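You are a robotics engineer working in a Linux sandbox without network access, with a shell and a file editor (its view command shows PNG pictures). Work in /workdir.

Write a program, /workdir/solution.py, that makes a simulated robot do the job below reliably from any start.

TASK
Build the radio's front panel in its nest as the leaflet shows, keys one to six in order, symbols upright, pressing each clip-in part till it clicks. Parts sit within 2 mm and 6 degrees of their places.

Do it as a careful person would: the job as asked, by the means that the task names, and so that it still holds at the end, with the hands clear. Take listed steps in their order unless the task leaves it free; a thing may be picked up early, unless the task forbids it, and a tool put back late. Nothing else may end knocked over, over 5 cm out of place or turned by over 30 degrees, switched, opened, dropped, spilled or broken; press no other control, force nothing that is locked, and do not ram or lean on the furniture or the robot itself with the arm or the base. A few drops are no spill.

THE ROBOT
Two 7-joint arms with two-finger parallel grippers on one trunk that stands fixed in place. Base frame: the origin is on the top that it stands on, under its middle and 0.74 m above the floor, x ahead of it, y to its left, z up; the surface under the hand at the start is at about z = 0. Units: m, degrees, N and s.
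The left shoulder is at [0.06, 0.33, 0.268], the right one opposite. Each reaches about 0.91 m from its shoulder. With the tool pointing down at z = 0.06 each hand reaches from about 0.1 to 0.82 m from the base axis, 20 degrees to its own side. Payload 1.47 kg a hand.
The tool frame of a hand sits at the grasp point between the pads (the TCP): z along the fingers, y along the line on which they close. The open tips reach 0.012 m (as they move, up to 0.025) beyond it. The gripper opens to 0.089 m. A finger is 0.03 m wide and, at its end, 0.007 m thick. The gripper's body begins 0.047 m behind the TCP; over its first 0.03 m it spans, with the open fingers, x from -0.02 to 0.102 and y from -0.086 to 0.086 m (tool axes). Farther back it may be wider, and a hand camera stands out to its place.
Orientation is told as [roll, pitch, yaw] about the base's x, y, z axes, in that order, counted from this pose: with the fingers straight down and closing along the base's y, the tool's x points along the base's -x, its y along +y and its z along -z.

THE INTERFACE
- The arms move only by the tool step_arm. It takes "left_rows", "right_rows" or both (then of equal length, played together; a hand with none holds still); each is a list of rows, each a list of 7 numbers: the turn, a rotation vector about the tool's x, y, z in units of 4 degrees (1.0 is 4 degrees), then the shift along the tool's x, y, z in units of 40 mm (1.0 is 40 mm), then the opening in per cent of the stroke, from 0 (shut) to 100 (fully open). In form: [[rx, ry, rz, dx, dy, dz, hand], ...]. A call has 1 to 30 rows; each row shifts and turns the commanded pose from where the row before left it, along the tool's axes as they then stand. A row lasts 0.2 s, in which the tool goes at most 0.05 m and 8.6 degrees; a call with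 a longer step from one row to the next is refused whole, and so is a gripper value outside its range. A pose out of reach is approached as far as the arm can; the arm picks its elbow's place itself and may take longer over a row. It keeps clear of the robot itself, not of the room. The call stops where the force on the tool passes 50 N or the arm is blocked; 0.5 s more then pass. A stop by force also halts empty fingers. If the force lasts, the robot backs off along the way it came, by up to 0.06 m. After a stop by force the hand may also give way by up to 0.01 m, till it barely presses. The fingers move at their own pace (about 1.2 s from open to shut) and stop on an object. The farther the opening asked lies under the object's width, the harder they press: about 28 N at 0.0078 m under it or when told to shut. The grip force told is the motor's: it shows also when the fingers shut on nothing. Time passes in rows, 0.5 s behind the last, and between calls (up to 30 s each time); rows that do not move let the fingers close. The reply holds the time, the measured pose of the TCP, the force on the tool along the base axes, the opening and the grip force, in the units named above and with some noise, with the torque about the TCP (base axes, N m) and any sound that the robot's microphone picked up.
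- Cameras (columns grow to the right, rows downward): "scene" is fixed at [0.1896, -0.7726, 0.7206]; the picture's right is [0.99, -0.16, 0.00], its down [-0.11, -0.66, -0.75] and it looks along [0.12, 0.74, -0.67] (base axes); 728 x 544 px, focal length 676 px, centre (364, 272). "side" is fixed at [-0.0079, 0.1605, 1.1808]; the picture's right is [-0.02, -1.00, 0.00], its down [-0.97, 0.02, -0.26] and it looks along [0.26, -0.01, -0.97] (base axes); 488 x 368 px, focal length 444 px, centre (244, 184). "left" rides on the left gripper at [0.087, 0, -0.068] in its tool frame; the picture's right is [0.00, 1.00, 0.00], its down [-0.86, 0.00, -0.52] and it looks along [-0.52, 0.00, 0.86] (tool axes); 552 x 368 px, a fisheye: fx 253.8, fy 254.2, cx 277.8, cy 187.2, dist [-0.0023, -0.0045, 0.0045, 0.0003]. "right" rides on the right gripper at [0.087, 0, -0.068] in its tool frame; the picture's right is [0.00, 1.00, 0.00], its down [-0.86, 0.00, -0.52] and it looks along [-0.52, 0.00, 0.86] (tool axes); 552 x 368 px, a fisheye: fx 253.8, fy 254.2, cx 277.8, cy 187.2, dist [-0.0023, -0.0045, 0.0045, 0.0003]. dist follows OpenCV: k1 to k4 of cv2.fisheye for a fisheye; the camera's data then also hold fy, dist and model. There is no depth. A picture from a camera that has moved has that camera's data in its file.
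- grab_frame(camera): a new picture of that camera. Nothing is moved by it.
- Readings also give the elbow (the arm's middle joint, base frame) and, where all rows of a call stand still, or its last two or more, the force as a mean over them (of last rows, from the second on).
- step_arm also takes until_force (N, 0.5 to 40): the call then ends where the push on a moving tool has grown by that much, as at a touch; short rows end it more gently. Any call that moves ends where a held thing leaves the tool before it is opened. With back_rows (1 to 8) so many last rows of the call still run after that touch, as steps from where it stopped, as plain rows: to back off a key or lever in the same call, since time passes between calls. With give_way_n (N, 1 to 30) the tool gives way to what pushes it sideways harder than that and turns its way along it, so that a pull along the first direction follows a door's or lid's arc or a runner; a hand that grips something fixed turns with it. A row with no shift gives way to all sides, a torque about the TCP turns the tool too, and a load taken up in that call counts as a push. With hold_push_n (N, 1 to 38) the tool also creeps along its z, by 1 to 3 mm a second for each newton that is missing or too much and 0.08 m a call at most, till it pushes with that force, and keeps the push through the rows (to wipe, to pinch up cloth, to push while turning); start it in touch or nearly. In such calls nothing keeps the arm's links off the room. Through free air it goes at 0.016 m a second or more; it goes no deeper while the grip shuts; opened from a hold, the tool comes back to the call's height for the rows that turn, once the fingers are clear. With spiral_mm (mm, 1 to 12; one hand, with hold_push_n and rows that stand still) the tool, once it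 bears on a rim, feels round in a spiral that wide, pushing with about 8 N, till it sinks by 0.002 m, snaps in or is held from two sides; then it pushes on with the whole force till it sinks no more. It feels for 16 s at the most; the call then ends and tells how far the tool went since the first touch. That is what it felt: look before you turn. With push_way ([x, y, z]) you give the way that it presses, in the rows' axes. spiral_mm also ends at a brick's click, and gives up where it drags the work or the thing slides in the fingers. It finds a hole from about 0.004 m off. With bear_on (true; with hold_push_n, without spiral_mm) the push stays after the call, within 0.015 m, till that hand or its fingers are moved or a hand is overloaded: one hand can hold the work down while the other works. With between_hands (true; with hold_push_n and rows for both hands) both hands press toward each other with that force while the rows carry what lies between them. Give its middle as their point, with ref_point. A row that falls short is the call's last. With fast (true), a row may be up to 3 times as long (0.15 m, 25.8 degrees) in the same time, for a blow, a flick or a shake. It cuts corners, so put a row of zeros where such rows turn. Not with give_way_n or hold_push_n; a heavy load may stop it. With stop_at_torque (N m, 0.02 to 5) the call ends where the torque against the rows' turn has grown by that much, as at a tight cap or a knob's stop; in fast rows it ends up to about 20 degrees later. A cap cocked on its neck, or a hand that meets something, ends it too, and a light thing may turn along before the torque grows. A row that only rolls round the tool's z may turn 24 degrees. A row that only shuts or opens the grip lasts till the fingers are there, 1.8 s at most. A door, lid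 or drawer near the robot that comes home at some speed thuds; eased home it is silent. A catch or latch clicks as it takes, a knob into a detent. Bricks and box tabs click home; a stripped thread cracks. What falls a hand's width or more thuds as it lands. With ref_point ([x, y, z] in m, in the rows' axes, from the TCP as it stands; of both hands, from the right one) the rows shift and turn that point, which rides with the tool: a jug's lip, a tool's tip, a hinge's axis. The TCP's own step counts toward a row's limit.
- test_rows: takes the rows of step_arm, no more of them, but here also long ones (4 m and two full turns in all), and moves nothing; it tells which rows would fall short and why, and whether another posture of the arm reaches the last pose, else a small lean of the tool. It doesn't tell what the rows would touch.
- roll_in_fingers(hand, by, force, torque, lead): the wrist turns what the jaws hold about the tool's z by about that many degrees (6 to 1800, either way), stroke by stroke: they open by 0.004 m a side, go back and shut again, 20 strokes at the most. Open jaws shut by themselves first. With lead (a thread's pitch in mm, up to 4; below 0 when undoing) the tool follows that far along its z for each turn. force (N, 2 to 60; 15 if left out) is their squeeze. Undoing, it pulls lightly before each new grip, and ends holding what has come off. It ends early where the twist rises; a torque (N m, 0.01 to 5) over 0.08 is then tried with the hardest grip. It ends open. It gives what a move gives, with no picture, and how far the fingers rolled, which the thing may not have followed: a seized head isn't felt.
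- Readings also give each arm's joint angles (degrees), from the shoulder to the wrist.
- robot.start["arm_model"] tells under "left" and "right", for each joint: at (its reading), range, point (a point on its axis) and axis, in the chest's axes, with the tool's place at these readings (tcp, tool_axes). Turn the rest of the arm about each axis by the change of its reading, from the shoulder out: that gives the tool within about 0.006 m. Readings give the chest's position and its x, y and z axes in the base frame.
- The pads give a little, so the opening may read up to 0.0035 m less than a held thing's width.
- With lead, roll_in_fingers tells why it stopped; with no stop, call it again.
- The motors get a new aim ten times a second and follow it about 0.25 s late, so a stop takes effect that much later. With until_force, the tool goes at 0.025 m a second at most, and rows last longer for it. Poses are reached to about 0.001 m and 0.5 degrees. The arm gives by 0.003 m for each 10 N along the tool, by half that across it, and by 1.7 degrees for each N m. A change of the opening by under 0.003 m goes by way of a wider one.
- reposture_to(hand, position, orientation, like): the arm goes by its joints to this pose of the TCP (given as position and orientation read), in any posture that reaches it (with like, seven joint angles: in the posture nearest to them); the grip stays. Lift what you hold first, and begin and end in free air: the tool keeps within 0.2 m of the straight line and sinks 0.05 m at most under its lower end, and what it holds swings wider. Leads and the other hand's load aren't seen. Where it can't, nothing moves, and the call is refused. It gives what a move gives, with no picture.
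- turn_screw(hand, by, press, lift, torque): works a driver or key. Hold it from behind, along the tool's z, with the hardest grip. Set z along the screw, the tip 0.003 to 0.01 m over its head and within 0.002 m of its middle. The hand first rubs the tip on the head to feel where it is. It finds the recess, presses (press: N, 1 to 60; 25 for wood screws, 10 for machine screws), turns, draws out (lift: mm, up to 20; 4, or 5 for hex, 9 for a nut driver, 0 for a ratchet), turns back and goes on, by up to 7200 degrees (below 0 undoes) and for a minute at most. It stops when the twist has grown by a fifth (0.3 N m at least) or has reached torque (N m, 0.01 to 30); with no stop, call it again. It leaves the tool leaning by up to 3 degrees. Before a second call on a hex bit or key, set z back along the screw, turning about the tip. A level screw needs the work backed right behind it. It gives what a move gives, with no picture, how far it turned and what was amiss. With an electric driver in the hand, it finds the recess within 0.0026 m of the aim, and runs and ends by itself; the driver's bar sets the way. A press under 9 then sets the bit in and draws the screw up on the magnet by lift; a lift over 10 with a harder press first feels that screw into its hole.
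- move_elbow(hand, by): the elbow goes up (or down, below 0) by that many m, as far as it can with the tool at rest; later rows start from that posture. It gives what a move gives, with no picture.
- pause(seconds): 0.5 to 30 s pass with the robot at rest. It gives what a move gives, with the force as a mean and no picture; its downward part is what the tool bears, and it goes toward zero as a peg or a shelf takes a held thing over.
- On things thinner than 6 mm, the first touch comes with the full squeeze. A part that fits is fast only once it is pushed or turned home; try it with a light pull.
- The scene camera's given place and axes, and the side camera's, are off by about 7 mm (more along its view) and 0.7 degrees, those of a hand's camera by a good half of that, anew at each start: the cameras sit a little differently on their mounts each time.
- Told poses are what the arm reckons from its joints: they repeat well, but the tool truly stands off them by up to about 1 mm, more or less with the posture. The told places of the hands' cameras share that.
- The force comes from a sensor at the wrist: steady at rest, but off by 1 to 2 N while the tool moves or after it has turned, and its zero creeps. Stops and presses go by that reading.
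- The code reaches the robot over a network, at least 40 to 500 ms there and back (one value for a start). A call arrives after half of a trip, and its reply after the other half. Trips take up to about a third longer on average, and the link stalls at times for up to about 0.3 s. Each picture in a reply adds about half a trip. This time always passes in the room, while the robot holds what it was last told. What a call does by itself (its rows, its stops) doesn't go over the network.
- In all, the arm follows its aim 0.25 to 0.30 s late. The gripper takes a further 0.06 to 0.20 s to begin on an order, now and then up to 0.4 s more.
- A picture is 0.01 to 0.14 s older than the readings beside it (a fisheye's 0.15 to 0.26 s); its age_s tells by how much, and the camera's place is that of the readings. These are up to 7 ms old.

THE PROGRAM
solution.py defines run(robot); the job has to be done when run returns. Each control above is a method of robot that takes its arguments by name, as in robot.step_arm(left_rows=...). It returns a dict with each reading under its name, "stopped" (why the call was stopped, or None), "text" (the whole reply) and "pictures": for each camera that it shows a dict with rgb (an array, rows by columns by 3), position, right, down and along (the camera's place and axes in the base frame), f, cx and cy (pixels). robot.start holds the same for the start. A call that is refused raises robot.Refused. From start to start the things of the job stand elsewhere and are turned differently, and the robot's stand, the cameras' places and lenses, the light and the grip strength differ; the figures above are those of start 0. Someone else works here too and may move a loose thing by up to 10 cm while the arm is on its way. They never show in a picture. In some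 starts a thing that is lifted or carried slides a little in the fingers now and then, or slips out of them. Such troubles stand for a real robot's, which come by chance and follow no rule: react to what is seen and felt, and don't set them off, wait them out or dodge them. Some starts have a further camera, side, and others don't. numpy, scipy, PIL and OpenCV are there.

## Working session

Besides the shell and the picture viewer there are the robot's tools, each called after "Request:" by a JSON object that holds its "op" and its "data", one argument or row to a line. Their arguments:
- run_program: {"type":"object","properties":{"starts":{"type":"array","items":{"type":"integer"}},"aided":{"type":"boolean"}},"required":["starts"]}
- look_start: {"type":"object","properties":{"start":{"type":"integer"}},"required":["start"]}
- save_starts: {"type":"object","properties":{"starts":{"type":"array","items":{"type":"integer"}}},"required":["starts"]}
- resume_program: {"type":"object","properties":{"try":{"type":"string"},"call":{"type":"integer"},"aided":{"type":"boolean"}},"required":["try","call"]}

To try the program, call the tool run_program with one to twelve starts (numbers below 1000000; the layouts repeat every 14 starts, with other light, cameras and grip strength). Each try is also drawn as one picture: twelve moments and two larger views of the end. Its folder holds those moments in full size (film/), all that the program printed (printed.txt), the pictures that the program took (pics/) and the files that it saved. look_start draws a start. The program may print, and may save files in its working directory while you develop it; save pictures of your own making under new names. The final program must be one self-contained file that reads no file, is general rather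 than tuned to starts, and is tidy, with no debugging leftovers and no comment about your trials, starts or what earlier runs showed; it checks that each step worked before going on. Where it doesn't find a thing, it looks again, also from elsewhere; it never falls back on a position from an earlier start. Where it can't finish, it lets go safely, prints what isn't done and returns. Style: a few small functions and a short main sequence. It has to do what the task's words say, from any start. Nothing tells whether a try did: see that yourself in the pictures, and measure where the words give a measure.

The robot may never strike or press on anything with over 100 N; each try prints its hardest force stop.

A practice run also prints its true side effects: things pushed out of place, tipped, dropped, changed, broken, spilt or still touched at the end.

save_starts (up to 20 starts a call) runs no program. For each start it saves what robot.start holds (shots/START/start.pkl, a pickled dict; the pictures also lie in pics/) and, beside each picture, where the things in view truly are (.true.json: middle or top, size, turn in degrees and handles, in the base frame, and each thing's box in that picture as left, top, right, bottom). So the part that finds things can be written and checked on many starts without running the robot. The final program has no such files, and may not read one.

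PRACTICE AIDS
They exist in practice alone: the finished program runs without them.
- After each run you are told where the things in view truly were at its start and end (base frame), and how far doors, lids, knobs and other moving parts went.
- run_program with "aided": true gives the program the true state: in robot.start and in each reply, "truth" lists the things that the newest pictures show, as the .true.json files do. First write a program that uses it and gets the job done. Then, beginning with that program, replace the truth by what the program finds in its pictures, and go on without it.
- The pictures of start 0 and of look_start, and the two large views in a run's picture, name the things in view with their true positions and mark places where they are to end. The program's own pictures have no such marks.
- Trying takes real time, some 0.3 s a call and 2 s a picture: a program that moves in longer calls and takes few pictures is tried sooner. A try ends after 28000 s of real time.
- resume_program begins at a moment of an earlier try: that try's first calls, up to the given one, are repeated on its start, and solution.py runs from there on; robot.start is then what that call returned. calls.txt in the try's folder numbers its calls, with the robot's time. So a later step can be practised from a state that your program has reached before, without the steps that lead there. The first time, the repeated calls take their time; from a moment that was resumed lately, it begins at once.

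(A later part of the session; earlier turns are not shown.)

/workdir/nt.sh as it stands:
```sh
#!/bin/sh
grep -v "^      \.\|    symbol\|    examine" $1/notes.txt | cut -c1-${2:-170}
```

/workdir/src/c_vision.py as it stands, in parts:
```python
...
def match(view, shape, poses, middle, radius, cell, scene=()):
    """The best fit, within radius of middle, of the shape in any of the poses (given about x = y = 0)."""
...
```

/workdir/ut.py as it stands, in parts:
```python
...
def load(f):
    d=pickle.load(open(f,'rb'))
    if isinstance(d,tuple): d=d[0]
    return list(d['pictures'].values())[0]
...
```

```bash
cd /workdir; ./nt.sh runs/015_start0 150 | grep -v " guess" | head -120
```

```text
16s #9 leaflet <147.6 295.3 6.8 | 60.0 -0.2 -0.7> 0.931 0.771
35s #21 calibrate left <286.7 169.7 0.0 | 0.0 0.0 -90.1> [ 1.21  3.45 -6.57  3.04 -1.74  6.77] 0.869
59s #35 calibrate right <286.5 169.5 0.0 | 0.0 0.0 -89.8> [ 1.34  0.95 -2.05  1.41  6.06 -4.49] 0.826
59s #35 == light guide 
73s #38  close <511.1 144.6 10.0 | 0.0 0.0 -12.9> 0.228 1 1  TRUE [ 390. -192.   12.] -108.0 0
86s #41  close <578.7 161.1 0.0 | 0.0 0.0 -89.8> 0.826 1 1  TRUE [ 390. -192.   12.] -108.0 0
86s #41 == light guide 
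98s #44  close <389.2 -192.5 10.0 | 0.0 0.0 71.7> 0.974 1 1  TRUE [ 390. -192.   12.] -108.0 0
104s #48  hover <389.3 -192.5 10.0 | 0.0 0.0 71.8> 0.941 right 5  TRUE [ 390. -192.   12.] -108.0 0
112s #52 == display 
127s #58  close <407.4 136.5 0.0 | 0.0 0.0 68.4> 0.840 1 1  TRUE [408. 137.   7.] 68.0 0
133s #62  hover <407.2 136.7 0.0 | 0.0 0.0 68.6> 0.763 right 7  TRUE [408. 137.   7.] 68.0 0
147s #70  held <-0.0 0.0 0.0 | -0.0 -0.1 0.1> 0.819  TRUE [302. 169.  79.] -90.0 0
150s #72  entry <1.2 0.4 -5.8 | 0.3 0.1 -0.3>  TRUE [302. 169.  37.] -90.0 0
153s #73  down <-0.3 -0.3 0.2 | 0.1 -0.0 -0.2>  TRUE [303. 170.  31.] -90.0 0
157s #76 == key 1 
167s #81  close <155.7 85.5 0.0 | 0.0 0.0 -176.9> 0.626 0.378 -0.095  TRUE [149.  -5.  10.] -47.0 0
175s #85  close <289.8 -113.5 0.0 | 0.0 0.0 107.8> 0.826 0.487 -0.455  TRUE [149.  -5.  10.] -47.0 0
185s #88  close <149.4 -5.5 0.0 | 0.0 0.0 -47.4> 0.885 0.962 0.321  TRUE [149.  -5.  10.] -47.0 0
190s #92  hover <149.4 -5.5 0.0 | 0.0 0.0 -46.6> 0.944 right 0  TRUE [149.  -5.  10.] -47.0 0
200s #99  held <0.7 -0.0 -0.0 | 0.0 -4.6 -0.1> 0.737  TRUE [241. 225.  82.] -90.0 0
203s #101  entry <0.2 0.0 -9.1 | 0.2 -0.2 -0.1>  TRUE [241. 225.  39.] -90.0 0
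207s #102  down <0.5 0.3 -0.9 | 0.2 -0.2 0.0>  TRUE [241. 225.  31.] -90.0 0
209s #103  more <0.5 0.3 -0.9 | 0.2 -0.2 0.0>  TRUE [241. 225.  31.] -90.0 0
211s #104  more <0.5 0.3 -0.9 | 0.2 -0.2 0.0>  TRUE [241. 225.  31.] -90.0 0
218s #106  spiral <-0.4 -0.5 0.3 | -0.2 -0.1 -0.1>  TRUE [241. 225.  30.] -90.0 0
222s #109 == key 2 
231s #113  close <433.1 44.9 0.0 | 0.0 0.0 -73.0> 0.708 0.954 0.228  TRUE [434.  45.  10.] -74.0 0
260s #124  close <509.1 590.4 0.0 | 0.0 0.0 179.3> 0.726 0.188 -0.056  TRUE [434.  45.  10.] -74.0 0
268s #127  close <380.7 595.4 0.0 | 0.0 0.0 -176.7> 0.699 0.289 -0.069  TRUE [434.  45.  10.] -74.0 0
276s #130  close <509.8 472.0 0.0 | 0.0 0.0 -91.1> 0.708 0.269 -0.127  TRUE [434.  45.  10.] -74.0 0
284s #133  close <419.8 592.9 0.0 | 0.0 0.0 -104.5> 0.680 0.218 -0.029  TRUE [434.  45.  10.] -74.0 0
292s #136  close <417.0 590.1 0.0 | 0.0 0.0 161.0> 0.667 0.293 -0.023  TRUE [434.  45.  10.] -74.0 0
299s #139  close <363.9 592.2 0.0 | 0.0 0.0 -103.8> 0.672 0.243 -0.035  TRUE [434.  45.  10.] -74.0 0
307s #142  close <356.4 590.5 0.0 | 0.0 0.0 -83.5> 0.642 0.237 -0.084  TRUE [434.  45.  10.] -74.0 0
324s #148 == key 2 
335s #154  close <433.0 45.1 0.0 | 0.0 0.0 -73.1> 0.727 0.955 0.219  TRUE [434.  45.  10.] -74.0 0
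340s #158  hover <433.7 44.6 0.0 | 0.0 0.0 -73.9> 0.958 right 0  TRUE [434.  45.  10.] -74.0 0
356s #167  held <-0.2 -0.0 -0.0 | 0.0 1.7 0.1> 0.700  TRUE [240. 202.  82.] -89.0 0
358s #169  entry <0.1 0.7 -8.7 | 0.0 -0.1 0.2>  TRUE [241. 203.  39.] -90.0 0
362s #170  down <0.3 0.6 -0.7 | 0.0 -0.1 0.2>  TRUE [241. 203.  31.] -90.0 0
364s #171  more <0.3 0.7 -0.8 | 0.0 -0.1 0.2>  TRUE [241. 203.  31.] -90.0 0
366s #172  more <0.3 0.8 -0.8 | 0.0 -0.1 0.2>  TRUE [241. 203.  31.] -90.0 0
371s #174  spiral <0.0 1.1 0.5 | 0.3 -0.1 0.2>  TRUE [241. 203.  30.] -90.0 0
375s #177 == key 3 
383s #180  close <205.2 -154.5 0.0 | 0.0 0.0 -109.2> 0.848 0.932 0.191  TRUE [ 205. -154.   10.] -109.0 0
389s #184  hover <205.0 -154.5 0.0 | 0.0 0.0 -108.6> 0.958 right 1  TRUE [ 205. -154.   10.] -109.0 0
400s #191  held <0.2 0.3 -0.0 | 0.0 -0.1 -0.2> 0.484  TRUE [241. 180.  82.] -90.0 1
403s #193  entry <-2.4 0.0 -8.7 | -0.2 -0.4 0.1>  TRUE [241. 181.  39.] -90.0 1
407s #194  down <0.3 0.0 -0.9 | -0.1 -0.5 -0.0>  TRUE [241. 181.  31.] -90.0 1
408s #195  more <0.3 -0.1 -0.9 | -0.1 -0.4 -0.0>  TRUE [241. 181.  31.] -90.0 1
410s #196  more <0.3 0.0 -0.9 | -0.1 -0.5 -0.0>  TRUE [241. 181.  31.] -90.0 1
414s #198  spiral <-0.2 0.2 0.6 | 0.6 0.8 -0.1>  TRUE [241. 181.  30.] -90.0 0
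418s #201 == key 4 
427s #204  close <154.1 87.1 0.0 | 0.0 0.0 86.1> 0.588 0.428 -0.001  TRUE [200.  10.  10.] -120.0 0
437s #208  close <618.4 237.7 0.0 | 0.0 0.0 175.7> 0.479 0.223 -0.099  TRUE [200.  10.  10.] -120.0 0
446s #211  close <683.8 253.3 0.0 | 0.0 0.0 0.4> 0.424 0.388 -0.027  TRUE [200.  10.  10.] -120.0 0
458s #215  close <442.6 475.2 0.0 | 0.0 0.0 88.6> 0.703 0.292 -0.029  TRUE [200.  10.  10.] -120.0 0
466s #218  close <511.2 524.1 0.0 | 0.0 0.0 178.3> 0.741 0.236 -0.039  TRUE [200.  10.  10.] -120.0 0
474s #221  close <303.2 478.9 0.0 | 0.0 0.0 178.8> 0.688 0.244 -0.018  TRUE [200.  10.  10.] -120.0 0
482s #224  close <368.1 595.1 0.0 | 0.0 0.0 -110.7> 0.654 0.233 -0.045  TRUE [200.  10.  10.] -120.0 0
490s #227  close <329.3 588.5 0.0 | 0.0 0.0 91.5> 0.716 0.235 -0.067  TRUE [200.  10.  10.] -120.0 0
499s #230  close <285.5 592.4 0.0 | 0.0 0.0 -90.5> 0.758 0.163 -0.063  TRUE [200.  10.  10.] -120.0 0
506s #233  close <402.0 592.3 0.0 | 0.0 0.0 -101.6> 0.644 0.272 -0.081  TRUE [200.  10.  10.] -120.0 0
514s #236  close <472.1 586.8 0.0 | 0.0 0.0 178.4> 0.761 0.205 -0.100  TRUE [200.  10.  10.] -120.0 0
522s #239  close <424.3 593.6 0.0 | 0.0 0.0 4.8> 0.653 0.216 -0.150  TRUE [200.  10.  10.] -120.0 0
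522s #239 == key 4 
534s #245  close <199.6 9.3 0.0 | 0.0 0.0 -120.1> 0.836 0.966 0.419  TRUE [200.  10.  10.] -120.0 0
539s #249  hover <199.8 8.8 0.0 | 0.0 0.0 -119.3> 0.958 right 0  TRUE [200.  10.  10.] -120.0 0
550s #256  held <0.7 0.0 0.0 | -0.0 -3.4 0.0> 0.750  TRUE [241. 159.  82.] -90.0 0
553s #258  entry <0.3 -0.0 -9.3 | -0.1 -0.1 0.2>  TRUE [241. 159.  39.] -89.0 0
556s #259  down <0.3 0.4 -0.9 | -0.1 -0.1 0.2>  TRUE [241. 159.  31.] -90.0 0
558s #260  more <0.3 0.5 -0.9 | -0.1 -0.1 0.2>  TRUE [241. 159.  31.] -90.0 0
560s #261  more <0.3 0.5 -0.9 | -0.1 -0.1 0.2>  TRUE [241. 159.  31.] -90.0 0
563s #263  spiral <-0.0 0.3 0.2 | -0.0 -0.1 0.1>  TRUE [241. 159.  30.] -90.0 0
567s #266 == key 5 
574s #269  close <290.4 -115.4 0.0 | 0.0 0.0 -72.3> 0.874 0.951 0.059  TRUE [ 291. -115.   10.] -72.0 0
579s #273  hover <290.3 -115.1 0.0 | 0.0 0.0 -72.6> 0.958 right 0  TRUE [ 291. -115.   10.] -72.0 0
590s #280  held <0.5 0.0 0.0 | -0.0 -0.4 0.0> 0.300  TRUE [241. 137.  82.] -89.0 1
592s #282  entry <0.1 -0.2 -9.0 | 0.2 -0.2 -0.1>  TRUE [241. 137.  39.] -89.0 1
596s #283  down <0.7 -0.2 -0.9 | 0.2 -0.1 -0.1>  TRUE [241. 137.  31.] -89.0 1
598s #284  more <0.7 -0.2 -0.9 | 0.2 -0.1 -0.1>  TRUE [241. 137.  31.] -89.0 1
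600s #285  more <0.7 -0.2 -0.9 | 0.2 -0.1 -0.1>  TRUE [241. 137.  31.] -89.0 1
606s #287  spiral <0.3 -0.5 0.3 | -0.2 0.3 -0.1>  TRUE [241. 137.  30.] -90.0 0
610s #290 == key 6 
617s #293  close <243.2 -79.1 0.0 | 0.0 0.0 -90.9> 0.841 0.951 0.178  TRUE [244. -78.  10.] -91.0 0
622s #297  hover <243.5 -78.9 0.0 | 0.0 0.0 -91.1> 0.915 right 0  TRUE [244. -78.  10.] -91.0 0
633s #304  held <1.4 0.0 0.0 | -0.0 -5.2 0.1> 0.857  TRUE [241. 114.  82.] -90.0 0
636s #306  entry <0.0 0.4 -9.2 | 0.2 0.0 0.1>  TRUE [242. 115.  39.] -90.0 0
640s #307  down <0.5 0.1 -0.6 | 0.2 0.0 0.1>  TRUE [241. 115.  31.] -90.0 0
642s #308  more <0.5 0.1 -0.6 | 0.2 0.0 0.1>  TRUE [241. 115.  31.] -90.0 0
643s #309  more <0.5 0.1 -0.6 | 0.2 0.0 0.1>  TRUE [241. 115.  31.] -90.0 0
646s #311  spiral <-0.0 0.1 0.5 | 0.5 -0.1 -0.1>  TRUE [241. 115.  30.] -90.0 0
650s #314 == power key 
658s #317  close <174.5 -52.4 0.0 | 0.0 0.0 -64.0> 0.788 0.894 0.191  TRUE [175. -52.  10.] -65.0 0
664s #321  hover <174.5 -51.8 0.0 | 0.0 0.0 -64.9> 0.966 right 5  TRUE [175. -52.  10.] -65.0 0
676s #328  held <0.4 -0.4 0.0 | -0.0 0.3 -0.1> 0.625  TRUE [306. 262.  81.] -90.0 0
678s #330  entry <-0.9 -0.5 -9.0 | 0.2 0.2 0.3>  TRUE [307. 263.  39.] -90.0 0
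682s #331  down <-0.8 -0.8 -0.7 | 0.1 0.2 0.2>  TRUE [307. 262.  31.] -90.0 0
684s #332  more <-0.8 -0.8 -0.7 | 0.1 0.2 0.2>  TRUE [307. 262.  31.] -90.0 0
686s #333  more <-0.8 -0.8 -0.7 | 0.1 0.2 0.2>  TRUE [307. 262.  31.] -90.0 0
693s #335  spiral <-0.4 -0.5 0.4 | 0.4 0.3 0.1>  TRUE [307. 262.  30.] -90.0 0
697s #338 == eject key 
705s #341  close <174.3 -232.0 0.0 | 0.0 0.0 47.2> 0.855 0.977 0.786  TRUE [ 174. -232.   10.] 47.0 0
716s #347  hover <173.9 -232.0 0.0 | 0.0 0.0 46.7> 0.877 left 5  TRUE [ 174. -232.   10.] 47.0 0
729s #354  held <-0.1 -0.0 0.0 | 0.0 0.1 0.2> 0.545  TRUE [307.  77.  82.] -90.0 0
732s #356  entry <0.1 -0.7 -9.3 | -0.1 -0.2 -0.2>  TRUE [308.  78.  39.] -90.0 0
734s #357  down <0.4 -0.3 -4.0 | -0.1 -0.2 -0.2>  TRUE [308.  77.  34.] -90.0 0
736s #358  more <0.3 -0.2 -3.9 | -0.1 -0.2 -0.2>  TRUE [308.  77.  34.] -90.0 0
738s #359  more <0.1 0.1 -3.8 | 0.2 -0.2 -0.1>  TRUE [308.  77.  34.] -90.0 0
742s #361  spiral <-0.3 0.5 0.3 | -0.1 -0.2 -0.1>  TRUE [307.  78.  30.] -90.0 0
745s #364 == bezel 
754s #367  close <398.4 530.8 0.0 | 0.0 0.0 179.5> 0.950 1 1  TRUE [398. 531.   9.] 180.0 0
761s #371  hover <398.0 530.7 0.0 | 0.0 0.0 179.5> 0.869 left 0  TRUE [398. 531.   9.] 180.0 0
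773s #378  held <-0.1 -0.5 -0.0 | -0.0 0.5 -0.3> 0.560  TRUE [287. 170.  81.] -90.0 0
776s #380  entry <0.1 0.2 -14.3 | -0.3 -0.2 -0.2>  TRUE [287. 170.  52.] -90.0 0
780s #381  down <-0.2 0.2 0.5 | -0.2 0.0 -0.1>  TRUE [287. 170.  37.] -90.0 0
784s #384 == slot trim 
792s #388  close <360.7 381.9 0.0 | 0.0 0.0 56.0> 0.847 1 1  TRUE [361. 382.   6.] 56.0 0
798s #392  hover <360.9 382.1 0.0 | 0.0 0.0 56.2> 0.779 left 5  TRUE [361. 382.   6.] 56.0 0
```

```bash
cd /workdir && sh() { grep "#\($2\) " $1/notes.txt | grep -v "examine\|symbol\|guess" | cut -c1-${3:-215} | sed 's/^      \. //'; }; sh runs/015_start0 '4[6-9]\|5[0-2]\|7[1-6]\|9[3-7]\|10[0-9]'; ./nt.sh runs/015_start0 190 | grep -v " guess" | tail -n +121 | head -40
```

```text
#46 103.3 step r [ 389.4 -192.5   96.4] [-0.2, 0.1, -108.3] F[-3.0, 3.8, -1.4] g54.4/0.1  
104s #48  hover <389.3 -192.5 10.0 | 0.0 0.0 71.8> 0.941 right 5  TRUE [ 390. -192.   12.] -108.0 0
#49 106.0 step r [ 389.  -193.1   59.1] [0.1, 0.0, -108.3] F[-3.4, 4.0, -1.8] g54.4/0.0  
#50 108.5 step r [ 389.8 -191.1   35.5] [0.2, 0.1, -108.3] F[0.3, 0.1, 0.3] g54.1/0.0  
#51 109.8 step r [ 389.8 -191.1   35.8] [0.2, 0.1, -108.3] F[0.1, 0.1, 1.3] g43.2/1.9  
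#52 111.5 step r [ 389.6 -191.6   97.2] [0.2, 0.1, -108.3] F[0.0, -0.2, 0.1] g42.2/0.0  
112s #52 == display 
#71 148.8 step r [302.9 172.8  66.6] [-0.4, 15.0, 89.8] F[1.8, -1.2, 0.6] g43.9/25.0  
#72 149.8 step r [301.9 172.6  62.4] [-0.3, 15.4, 90.4] F[0.8, -1.1, 0.7] g43.9/24.3  
150s #72  entry <1.2 0.4 -5.8 | 0.3 0.1 -0.3>  TRUE [302. 169.  37.] -90.0 0
#73 152.6 step r [302.6 172.5  56.2] [-0.2, 15.3, 90.3] F[1.3, 1.6, -0.3] g43.9/24.8 stopped in row 11 (right hand): the force on the tool changed by as much as was asked; the commanded pose now  snap
153s #73  down <-0.3 -0.3 0.2 | 0.1 -0.0 -0.2>  TRUE [303. 170.  31.] -90.0 0
#74 153.5 step r [302.6 172.5  56.2] [-0.2, 15.3, 90.3] F[2.3, 4.2, -2.6] g43.9/25.2  
#75 155.1 step r [302.5 172.5  56.1] [-0.2, 15.4, 90.3] F[0.3, 0.1, 0.7] g47.9/0.1  
#76 156.6 step r [302.  171.5 101.1] [-0.2, 15.3, 90.3] F[0.4, -0.2, -0.1] g47.9/0.0  
157s #76 == key 1 
#93 191.5 step r [151.3  -7.3  59.4] [-0.2, -0.1, -46.5] F[0.8, -1.1, 1.1] g24.1/0.0  
#94 194.0 step r [151.3  -6.8  34.4] [0.2, 0.2, -46.5] F[0.0, -0.1, -0.1] g24.1/0.1  
#95 195.5 step r [151.4  -6.8  34.4] [0.2, 0.2, -46.5] F[0.1, -0.1, 0.1] g13.9/24.5  
#96 197.3 step r [151.4  -6.8 106.6] [0.2, 0.2, -46.5] F[-0.3, 0.3, 0.4] g13.9/25.1  
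#97 199.4 repo r [241.1 222.3 105.7] [0.0, 0.1, -89.8] F[-1.3, 1.5, -0.7] g13.9/24.9  
#100 202.4 step r [240.7 222.1  68. ] [0.6, 0.4, -89.7] F[-1.3, 1.0, -0.5] g13.9/25.0  
#101 203.4 step r [240.8 222.1  63.9] [0.0, 0.0, -89.6] F[-1.8, 1.0, -1.1] g13.9/24.7  
203s #101  entry <0.2 0.0 -9.1 | 0.2 -0.2 -0.1>  TRUE [241. 225.  39.] -90.0 0
#102 207.4 step r [241.1 222.5  55.7] [0.0, 0.0, -89.7] F[-0.3, -0.4, 1.1] g13.9/24.4 stopped in row 16 (right hand): the force on the tool changed by as much as was asked; the commanded pose now  
207s #102  down <0.5 0.3 -0.9 | 0.2 -0.2 0.0>  TRUE [241. 225.  31.] -90.0 0
#103 209.2 step r [241.1 222.5  55.7] [0.0, 0.0, -89.7] F[-0.1, -0.2, 0.8] g13.9/25.1 stopped in row 6 (right hand): the force on the tool changed by as much as was asked; the commanded pose now l 
209s #103  more <0.5 0.3 -0.9 | 0.2 -0.2 0.0>  TRUE [241. 225.  31.] -90.0 0
#104 210.9 step r [241.1 222.5  55.7] [0.0, 0.0, -89.7] F[0.0, -0.5, 1.3] g13.9/24.9 stopped in row 6 (right hand): the force on the tool changed by as much as was asked; the commanded pose now l 
211s #104  more <0.5 0.3 -0.9 | 0.2 -0.2 0.0>  TRUE [241. 225.  31.] -90.0 0
#105 211.9 step r [240.6 222.2  59.4] [0.0, 0.0, -89.7] F[0.4, -0.1, -0.3] g13.9/24.5  
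#106 218.2 step r [240.3 221.6  54.5] [0.4, 0.1, -89.6] F[-0.3, 0.3, 1.1] g13.9/25.2 stopped in row 10 (right hand): it sank and bears again, or is held from two sides; the commanded pose is now  snap
218s #106  spiral <-0.4 -0.5 0.3 | -0.2 -0.1 -0.1>  TRUE [241. 225.  30.] -90.0 0
#107 219.2 step r [240.3 221.6  54.5] [0.4, 0.1, -89.6] F[-0.1, 0.0, 0.8] g13.9/24.8  
#108 220.8 step r [240.3 221.6  54.5] [0.4, 0.1, -89.6] F[-0.2, -0.2, 0.5] g18.0/0.1  
#109 222.4 step r [240.8 221.9 100.2] [0.4, 0.2, -89.6] F[0.2, -0.1, 0.0] g18.0/0.0  
222s #109 == key 2 
808s #399  held <-2.6 -0.6 -0.0 | 0.0 -0.5 -0.1> 0.930  TRUE [341. 170.  78.] 90.0 0
811s #401  entry <0.0 0.4 -8.1 | 0.0 0.3 -0.4>  TRUE [341. 170.  49.] 90.0 1
814s #402  down <-0.3 -0.0 -2.3 | 0.0 -0.1 -0.2>  TRUE [340. 170.  42.] 90.0 1
815s #403  more <-0.1 -0.0 -2.0 | 0.2 -0.2 -0.1>  TRUE [340. 170.  42.] 90.0 0
817s #404  more <0.1 -0.5 0.1 | 0.1 0.2 -0.1>  TRUE [340. 170.  40.] 90.0 0
820s #407 == left ring 
826s #410  close <167.8 331.1 0.0 | 0.0 0.0 -1.7> 0.968 1 1  TRUE [168. 331.   4.] -47.0 0  TRUE [135. 424.   4.] -3.0 0
846s #418  hover <166.8 331.0 0.0 | 0.0 0.0 -0.1> 0.895 right 46  TRUE [168. 331.   4.] -47.0 0  TRUE [135. 424.   4.] -3.0 0
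857s #425  held <-2.6 -0.8 0.0 | -0.0 -1.5 0.0> 0.951  TRUE [255. 265.  76.] -17.0 0  TRUE [135. 424.   4.] -3.0 0
859s #427  entry <-1.9 -0.2 -7.9 | -0.2 -0.1 -0.1>  TRUE [255. 265.  46.] -16.0 0  TRUE [135. 424.   4.] -3.0 0
862s #428  down <0.3 -0.5 -0.3 | -0.1 -0.1 -0.0>  TRUE [255. 265.  38.] -16.0 0  TRUE [135. 424.   4.] -3.0 0
867s #431 == right ring 
875s #435  close <134.6 423.2 0.0 | 0.0 0.0 19.1> 0.973 1 1  TRUE [255. 265.  38.] -15.0 0  TRUE [135. 424.   4.] -3.0 0
885s #438 == right ring 
923s #443  close <134.8 423.5 0.0 | 0.0 0.0 18.3> 0.973 1 1  TRUE [255. 265.  38.] -15.0 0  TRUE [135. 424.   4.] -3.0 0
931s #447  hover <134.6 422.1 0.0 | 0.0 0.0 16.9> 0.884 left 58  TRUE [255. 265.  38.] -15.0 0  TRUE [135. 424.   4.] -3.0 0
942s #454  held <-0.7 -0.6 0.0 | 0.0 0.3 0.1> 0.941  TRUE [255. 265.  38.] -15.0 0  TRUE [256.  74.  77.] -50.0 0
945s #456  entry <-4.3 0.5 -7.2 | -0.2 -0.5 0.2>  TRUE [255. 265.  38.] -15.0 0  TRUE [256.  74.  47.] -50.0 0
948s #457  down <-0.2 0.2 -0.1 | -0.1 -0.5 0.2>  TRUE [255. 265.  38.] -15.0 0  TRUE [255.  74.  38.] -50.0 0
951s #460 == left knob 
958s #464  close <155.3 77.7 0.0 | 0.0 0.0 3.6> 0.843 1 1  TRUE [156.  78.  10.] 6.0 0  TRUE [ 400. -369.   10.] -71.0 0
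974s #472  hover <155.5 77.2 0.0 | 0.0 0.0 4.1> 0.852 right 85  TRUE [156.  78.  10.] 6.0 0  TRUE [ 400. -369.   10.] -71.0 0
981s #476 == left knob 
1015s #480  close <575.6 -39.5 0.0 | 0.0 0.0 12.4> 0.620 1 1  TRUE [545. -74.  45.] -93.0 0  TRUE [ 400. -369.   10.] -71.0 0
1021s #483  close <574.7 -90.9 0.0 | 0.0 0.0 7.3> 0.602 1 1  TRUE [ 537. -125.   45.] -113.0 0  TRUE [ 400. -369.   10.] -71.0 0
1026s #486  close <490.7 -150.2 0.0 | 0.0 0.0 12.1> 0.026 1 1  TRUE [ 467. -177.   45.] -113.0 0  TRUE [ 400. -369.   10.] -71.0 0
1032s #489  close <423.1 -200.9 0.0 | 0.0 0.0 5.3> 0.183 1 1  TRUE [ 400. -238.   45.] -113.0 0  TRUE [ 400. -369.   10.] -71.0 0
1036s #492  close <384.4 -239.7 0.0 | 0.0 0.0 6.7> 0.340 1 1  TRUE [ 344. -289.   45.] -113.0 0  TRUE [ 400. -369.   10.] -71.0 0
1041s #495  close <399.9 -368.9 0.0 | 0.0 0.0 0.7> 0.835 1 1  TRUE [ 351. -370.   45.] -153.0 0  TRUE [ 400. -369.   10.] -71.0 0
1046s #499  hover <399.6 -368.8 0.0 | 0.0 0.0 2.5> 0.809 right 45  TRUE [ 431. -410.   15.] -180.0 90  TRUE [ 400. -369.   10.] -71.0 0
1053s #503 == right knob 
1086s #506  close <308.0 -305.1 0.0 | 0.0 0.0 11.9> 0.023 1 1  TRUE [ 431. -410.   15.] -180.0 90  TRUE [ 298. -346.   48.] -14.0 0
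1112s #519  close <624.8 242.5 0.0 | 0.0 0.0 6.2> 0.627 1 1  TRUE [ 431. -410.   15.] -180.0 90  TRUE [ 298. -346.   48.] -14.0 0
1123s #525 == right knob 
1128s #528  close <573.0 138.7 0.0 | 0.0 0.0 11.3> 0.624 1 1  TRUE [ 431. -410.   15.] -180.0 90  TRUE [ 298. -346.   48.] -14.0 0
1134s #531  close <680.7 253.0 0.0 | 0.0 0.0 0.4> 0.147 1 1  TRUE [ 431. -410.   15.] -180.0 90  TRUE [ 298. -346.   48.] -14.0 0
1140s #534  close <571.6 133.8 0.0 | 0.0 0.0 17.7> 0.636 1 1  TRUE [ 431. -410.   15.] -180.0 90  TRUE [ 298. -346.   48.] -14.0 0
1147s #537  close <581.8 234.8 0.0 | 0.0 0.0 3.2> 0.125 1 1  TRUE [ 431. -410.   15.] -180.0 90  TRUE [ 298. -346.   48.] -14.0 0
1153s #540  close <587.4 286.6 0.0 | 0.0 0.0 -0.4> 0.131 1 1  TRUE [ 431. -410.   15.] -180.0 90  TRUE [ 298. -346.   48.] -14.0 0
```

View /workdir/runs/015_start0/film.png

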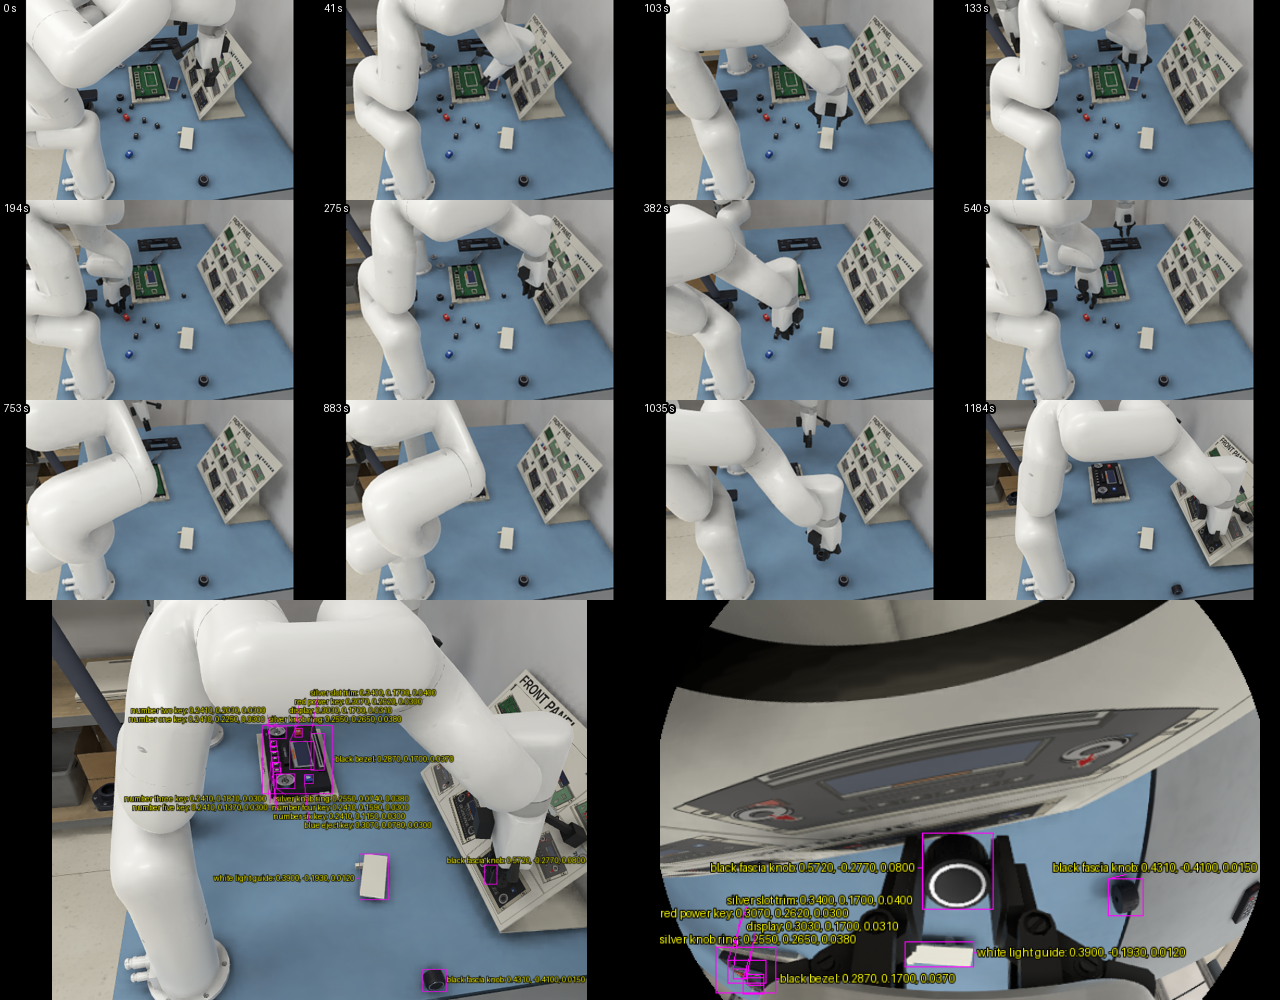

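```bash
cd /workdir && cat > sh.sh <<'E'
#!/bin/sh
# sh.sh dir from to [width]
awk -v a=$2 -v b=$3 '{ if (match($0,/#[0-9]+/)) { n=substr($0,RSTART+1,RLENGTH-1)+0; if (n>=a && n<=b) print } }' $1/notes.txt | grep -v "   examine\|   symbol\| guess" | sed 's/^      \. //; s/stopped in row \([0-9]*\) ([a-z]* hand): the force on the tool changed by as much as was asked; the commanded pose now[ l]*/UF\1 /' | cut -c1-${4:-200}
E
chmod +x sh.sh; ./nt.sh runs/015_start1 150 | grep -v " guess\| close\| more\| entry" | head -60; python3 - <<'E'
import pickle
L=pickle.load(open('runs/015_start0/log.pkl','rb'))['log']
print({d['stopped'][17:] for n,_,k,d in L if d.get('stopped') and n in (73,106)}); print([ (n,d['stopped']) for n,_,k,d in L if d.get('stopped') and n>470][:2])
E
./sh.sh runs/015_start0 472 477
```

```text
18s #9 leaflet <41.4 212.9 6.0 | 60.0 -0.4 -6.4> 0.877 0.993
45s #23 calibrate left <294.6 -171.0 0.0 | 0.0 0.0 -45.0> [3.46 1.57 2.11 2.82 9.51 2.1 ] 0.868
72s #37 calibrate right <295.2 -172.4 0.0 | 0.0 0.0 -45.0> [ 2.03  2.5  -1.55  4.5  -3.69  2.87] 0.861
72s #37 == light guide 
112s #51  hover <616.1 -361.7 10.0 | 0.0 0.0 -57.8> 0.923 right 0  TRUE [ 616. -361.   12.] -58.0 0
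124s #58  held <-0.3 -0.4 -0.0 | -0.0 -0.5 0.1> 0.759  TRUE [ 306. -162.   74.] -45.0 0
129s #61  down <-0.2 0.4 -7.2 | -0.1 0.3 0.2>  TRUE [ 306. -161.   30.] -45.0 0
134s #64 == display 
202s #84  hover <709.0 -265.4 0.0 | 0.0 0.0 178.6> 0.791 right 0  TRUE [ 709. -264.    7.] 179.0 0
217s #92  held <0.4 -0.5 0.0 | -0.0 -0.3 0.2> 0.784  TRUE [ 307. -161.   80.] -45.0 0
224s #95  down <-0.3 0.7 -0.8 | 0.0 -0.1 0.2>  TRUE [ 306. -161.   33.] -45.0 0
231s #99  spiral <0.2 1.3 0.9 | 0.2 0.2 0.1>  TRUE [ 306. -160.   31.] -45.0 0
236s #102 == key 1 
251s #110  hover <388.7 -352.1 0.0 | 0.0 0.0 -95.5> 0.958 right 0  TRUE [ 389. -352.   10.] -96.0 0
263s #117  held <0.7 -0.0 0.0 | -0.0 0.1 -0.0> 0.524  TRUE [ 224. -165.   81.] -45.0 0
270s #120  down <-0.1 0.3 -1.1 | 0.3 0.1 -0.3>  TRUE [ 224. -165.   31.] -45.0 0
277s #124  spiral <-0.0 -0.1 0.4 | 0.4 0.3 -0.2>  TRUE [ 224. -165.   30.] -45.0 0
290s #131 == key 1 
312s #134 == key 2 
351s #141  hover <425.5 -120.0 0.0 | 0.0 0.0 -77.0> 0.803 left 5  TRUE [ 426. -120.   10.] -76.0 0
364s #149 == key 2 
384s #159  hover <425.8 -120.9 0.0 | 0.0 0.0 -76.0> 0.831 left 5  TRUE [ 426. -121.   10.] -77.0 0
396s #166  held <-1.7 0.0 0.0 | 0.0 -0.6 -0.1> 0.429  TRUE [ 239. -181.   82.] -45.0 0
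404s #169  down <1.2 0.1 -1.0 | 0.1 -0.3 -0.2>  TRUE [ 239. -181.   31.] -45.0 0
414s #173  spiral <1.0 0.1 0.4 | 0.4 -0.7 -0.1>  TRUE [ 239. -181.   30.] -45.0 0
418s #176 == key 3 
469s #196  hover <536.8 -276.1 0.0 | 0.0 0.0 -132.5> 0.944 right 0  TRUE [ 537. -275.   10.] -133.0 0
482s #203  held <0.6 0.0 0.0 | -0.0 -1.9 0.1> 0.800  TRUE [ 254. -197.   81.] -45.0 0
488s #206  down <-0.2 1.0 0.5 | 0.0 0.3 -0.4>  TRUE [ 255. -197.   30.] -45.0 0
493s #209 == key 4 
508s #217  hover <353.1 -389.1 0.0 | 0.0 0.0 -71.7> 0.958 right 0  TRUE [ 353. -388.   10.] -72.0 0
520s #224  held <0.9 -0.0 0.0 | -0.0 -5.4 0.0> 0.810  TRUE [ 270. -212.   82.] -45.0 0
527s #227  down <0.0 0.9 -0.8 | -0.2 -0.2 0.1>  TRUE [ 270. -212.   31.] -45.0 0
534s #231  spiral <-0.5 0.6 0.4 | 0.2 0.4 -0.1>  TRUE [ 270. -212.   30.] -45.0 0
539s #234 == key 5 
553s #241  hover <419.4 -291.0 0.0 | 0.0 0.0 36.2> 0.958 right 5  TRUE [ 420. -291.   10.] 37.0 0
566s #248  held <0.8 0.0 0.0 | 0.0 -0.7 -0.0> 0.476  TRUE [ 287. -228.   81.] -45.0 0
573s #251  down <-0.0 -0.4 -0.7 | -0.1 -0.1 0.2>  TRUE [ 286. -228.   31.] -45.0 0
580s #255  spiral <-0.4 -0.2 0.6 | -0.2 -0.1 0.2>  TRUE [ 286. -228.   29.] -45.0 0
595s #262 == key 5 
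709s #302 == key 6 
732s #313  hover <547.3 -230.5 0.0 | 0.0 0.0 -40.3> 0.845 right 5  TRUE [ 547. -230.   10.] -40.0 0
743s #320  held <-1.2 -0.0 0.0 | 0.0 3.7 0.1> 0.857  TRUE [ 301. -244.   81.] -44.0 0
750s #323  down <0.3 -0.6 -0.8 | 0.4 0.1 0.4>  TRUE [ 302. -243.   31.] -45.0 0
757s #327  spiral <0.0 -0.8 0.3 | -0.3 -0.4 0.4>  TRUE [ 301. -243.   30.] -45.0 0
761s #330 == power key 
840s #359  hover <347.2 -455.1 0.0 | 0.0 0.0 -29.7> 0.966 right 5  TRUE [ 347. -455.   10.] -30.0 0
854s #366  held <-0.0 0.2 0.0 | 0.0 2.7 0.2> 0.867  TRUE [244. -93.  82.] -45.0 0
861s #369  down <-0.5 -0.3 -0.8 | -0.1 0.4 -0.2>  TRUE [244. -93.  31.] -45.0 0
869s #373  spiral <-0.4 -0.2 0.4 | -0.5 0.1 -0.1>  TRUE [244. -93.  30.] -45.0 0
873s #376 == eject key 
889s #383  hover <510.9 -491.7 0.0 | 0.0 0.0 -45.5> 0.926 right 5  TRUE [ 511. -491.   10.] -45.0 0
901s #390  held <-0.5 -0.0 0.0 | -0.0 -0.1 0.1> 0.409  TRUE [ 375. -222.   81.] -45.0 0
908s #393  down <-0.1 -0.0 -3.7 | 0.1 -0.0 -0.1>  TRUE [ 374. -222.   34.] -45.0 0
916s #397  spiral <0.3 -0.0 0.6 | -0.5 0.1 -0.2>  TRUE [ 374. -223.   30.] -45.0 0
920s #400 == bezel 
943s #408  hover <188.3 206.4 0.0 | 0.0 0.0 20.2> 0.928 right 5  TRUE [188. 206.   9.] 20.0 0
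957s #416  held <-0.5 -0.5 0.0 | -0.0 -0.3 0.1> 0.702  TRUE [ 294. -172.   80.] -45.0 0
965s #419  down <-0.4 -0.8 0.6 | 0.1 0.0 0.1>  TRUE [ 295. -172.   37.] -45.0 0
969s #422 == slot trim 
{' (right hand): it sank and bears again, or is held from two sides; the commanded pose is now the measured one', " (right hand): the force on the tool changed by as much as was asked; the commanded pose now lies on the row's line, as far along as the tool got"}
[(513, 'stopped (left hand): the force on the tool passed its limit at 50 N (the readings are from after the stop); the commanded pose is now the measured one'), (514, 'stopped (left hand): the force on the tool passed its limit at 54 N (the readings are from after the stop); the commanded pose is now the measured one')]
974s #472  hover <155.5 77.2 0.0 | 0.0 0.0 4.1> 0.852 right 85  TRUE [156.  78.  10.] 6.0 0  TRUE [ 400. -369.   10.] -71.0 0
#473 975.3 step r [155.2  77.   58.2] [0.0, 0.0, -16.0] F[3.8, -4.6, 2.4] g40.8/0.2  
#474 977.9 step r [155.1  77.5  32.8] [0.1, 0.0, -16.0] F[0.3, -0.1, -0.4] g40.8/0.0  
#475 979.4 step r [155.1  77.7  33.2] [0.1, 0.0, -16.0] F[0.3, -0.2, 0.7] g30.9/23.0  
#476 981.1 step r [155.4  77.4 105.3] [0.1, 0.0, -16.0] F[0.1, 0.1, -0.2] g30.3/23.9  
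981s #476 == left knob 
#477 1013.1 repo r [544.8 -74.2  80.7] [0.0, -0.1, -119.9] F[-3.4, 3.4, -2.2] g30.3/23.7  
```

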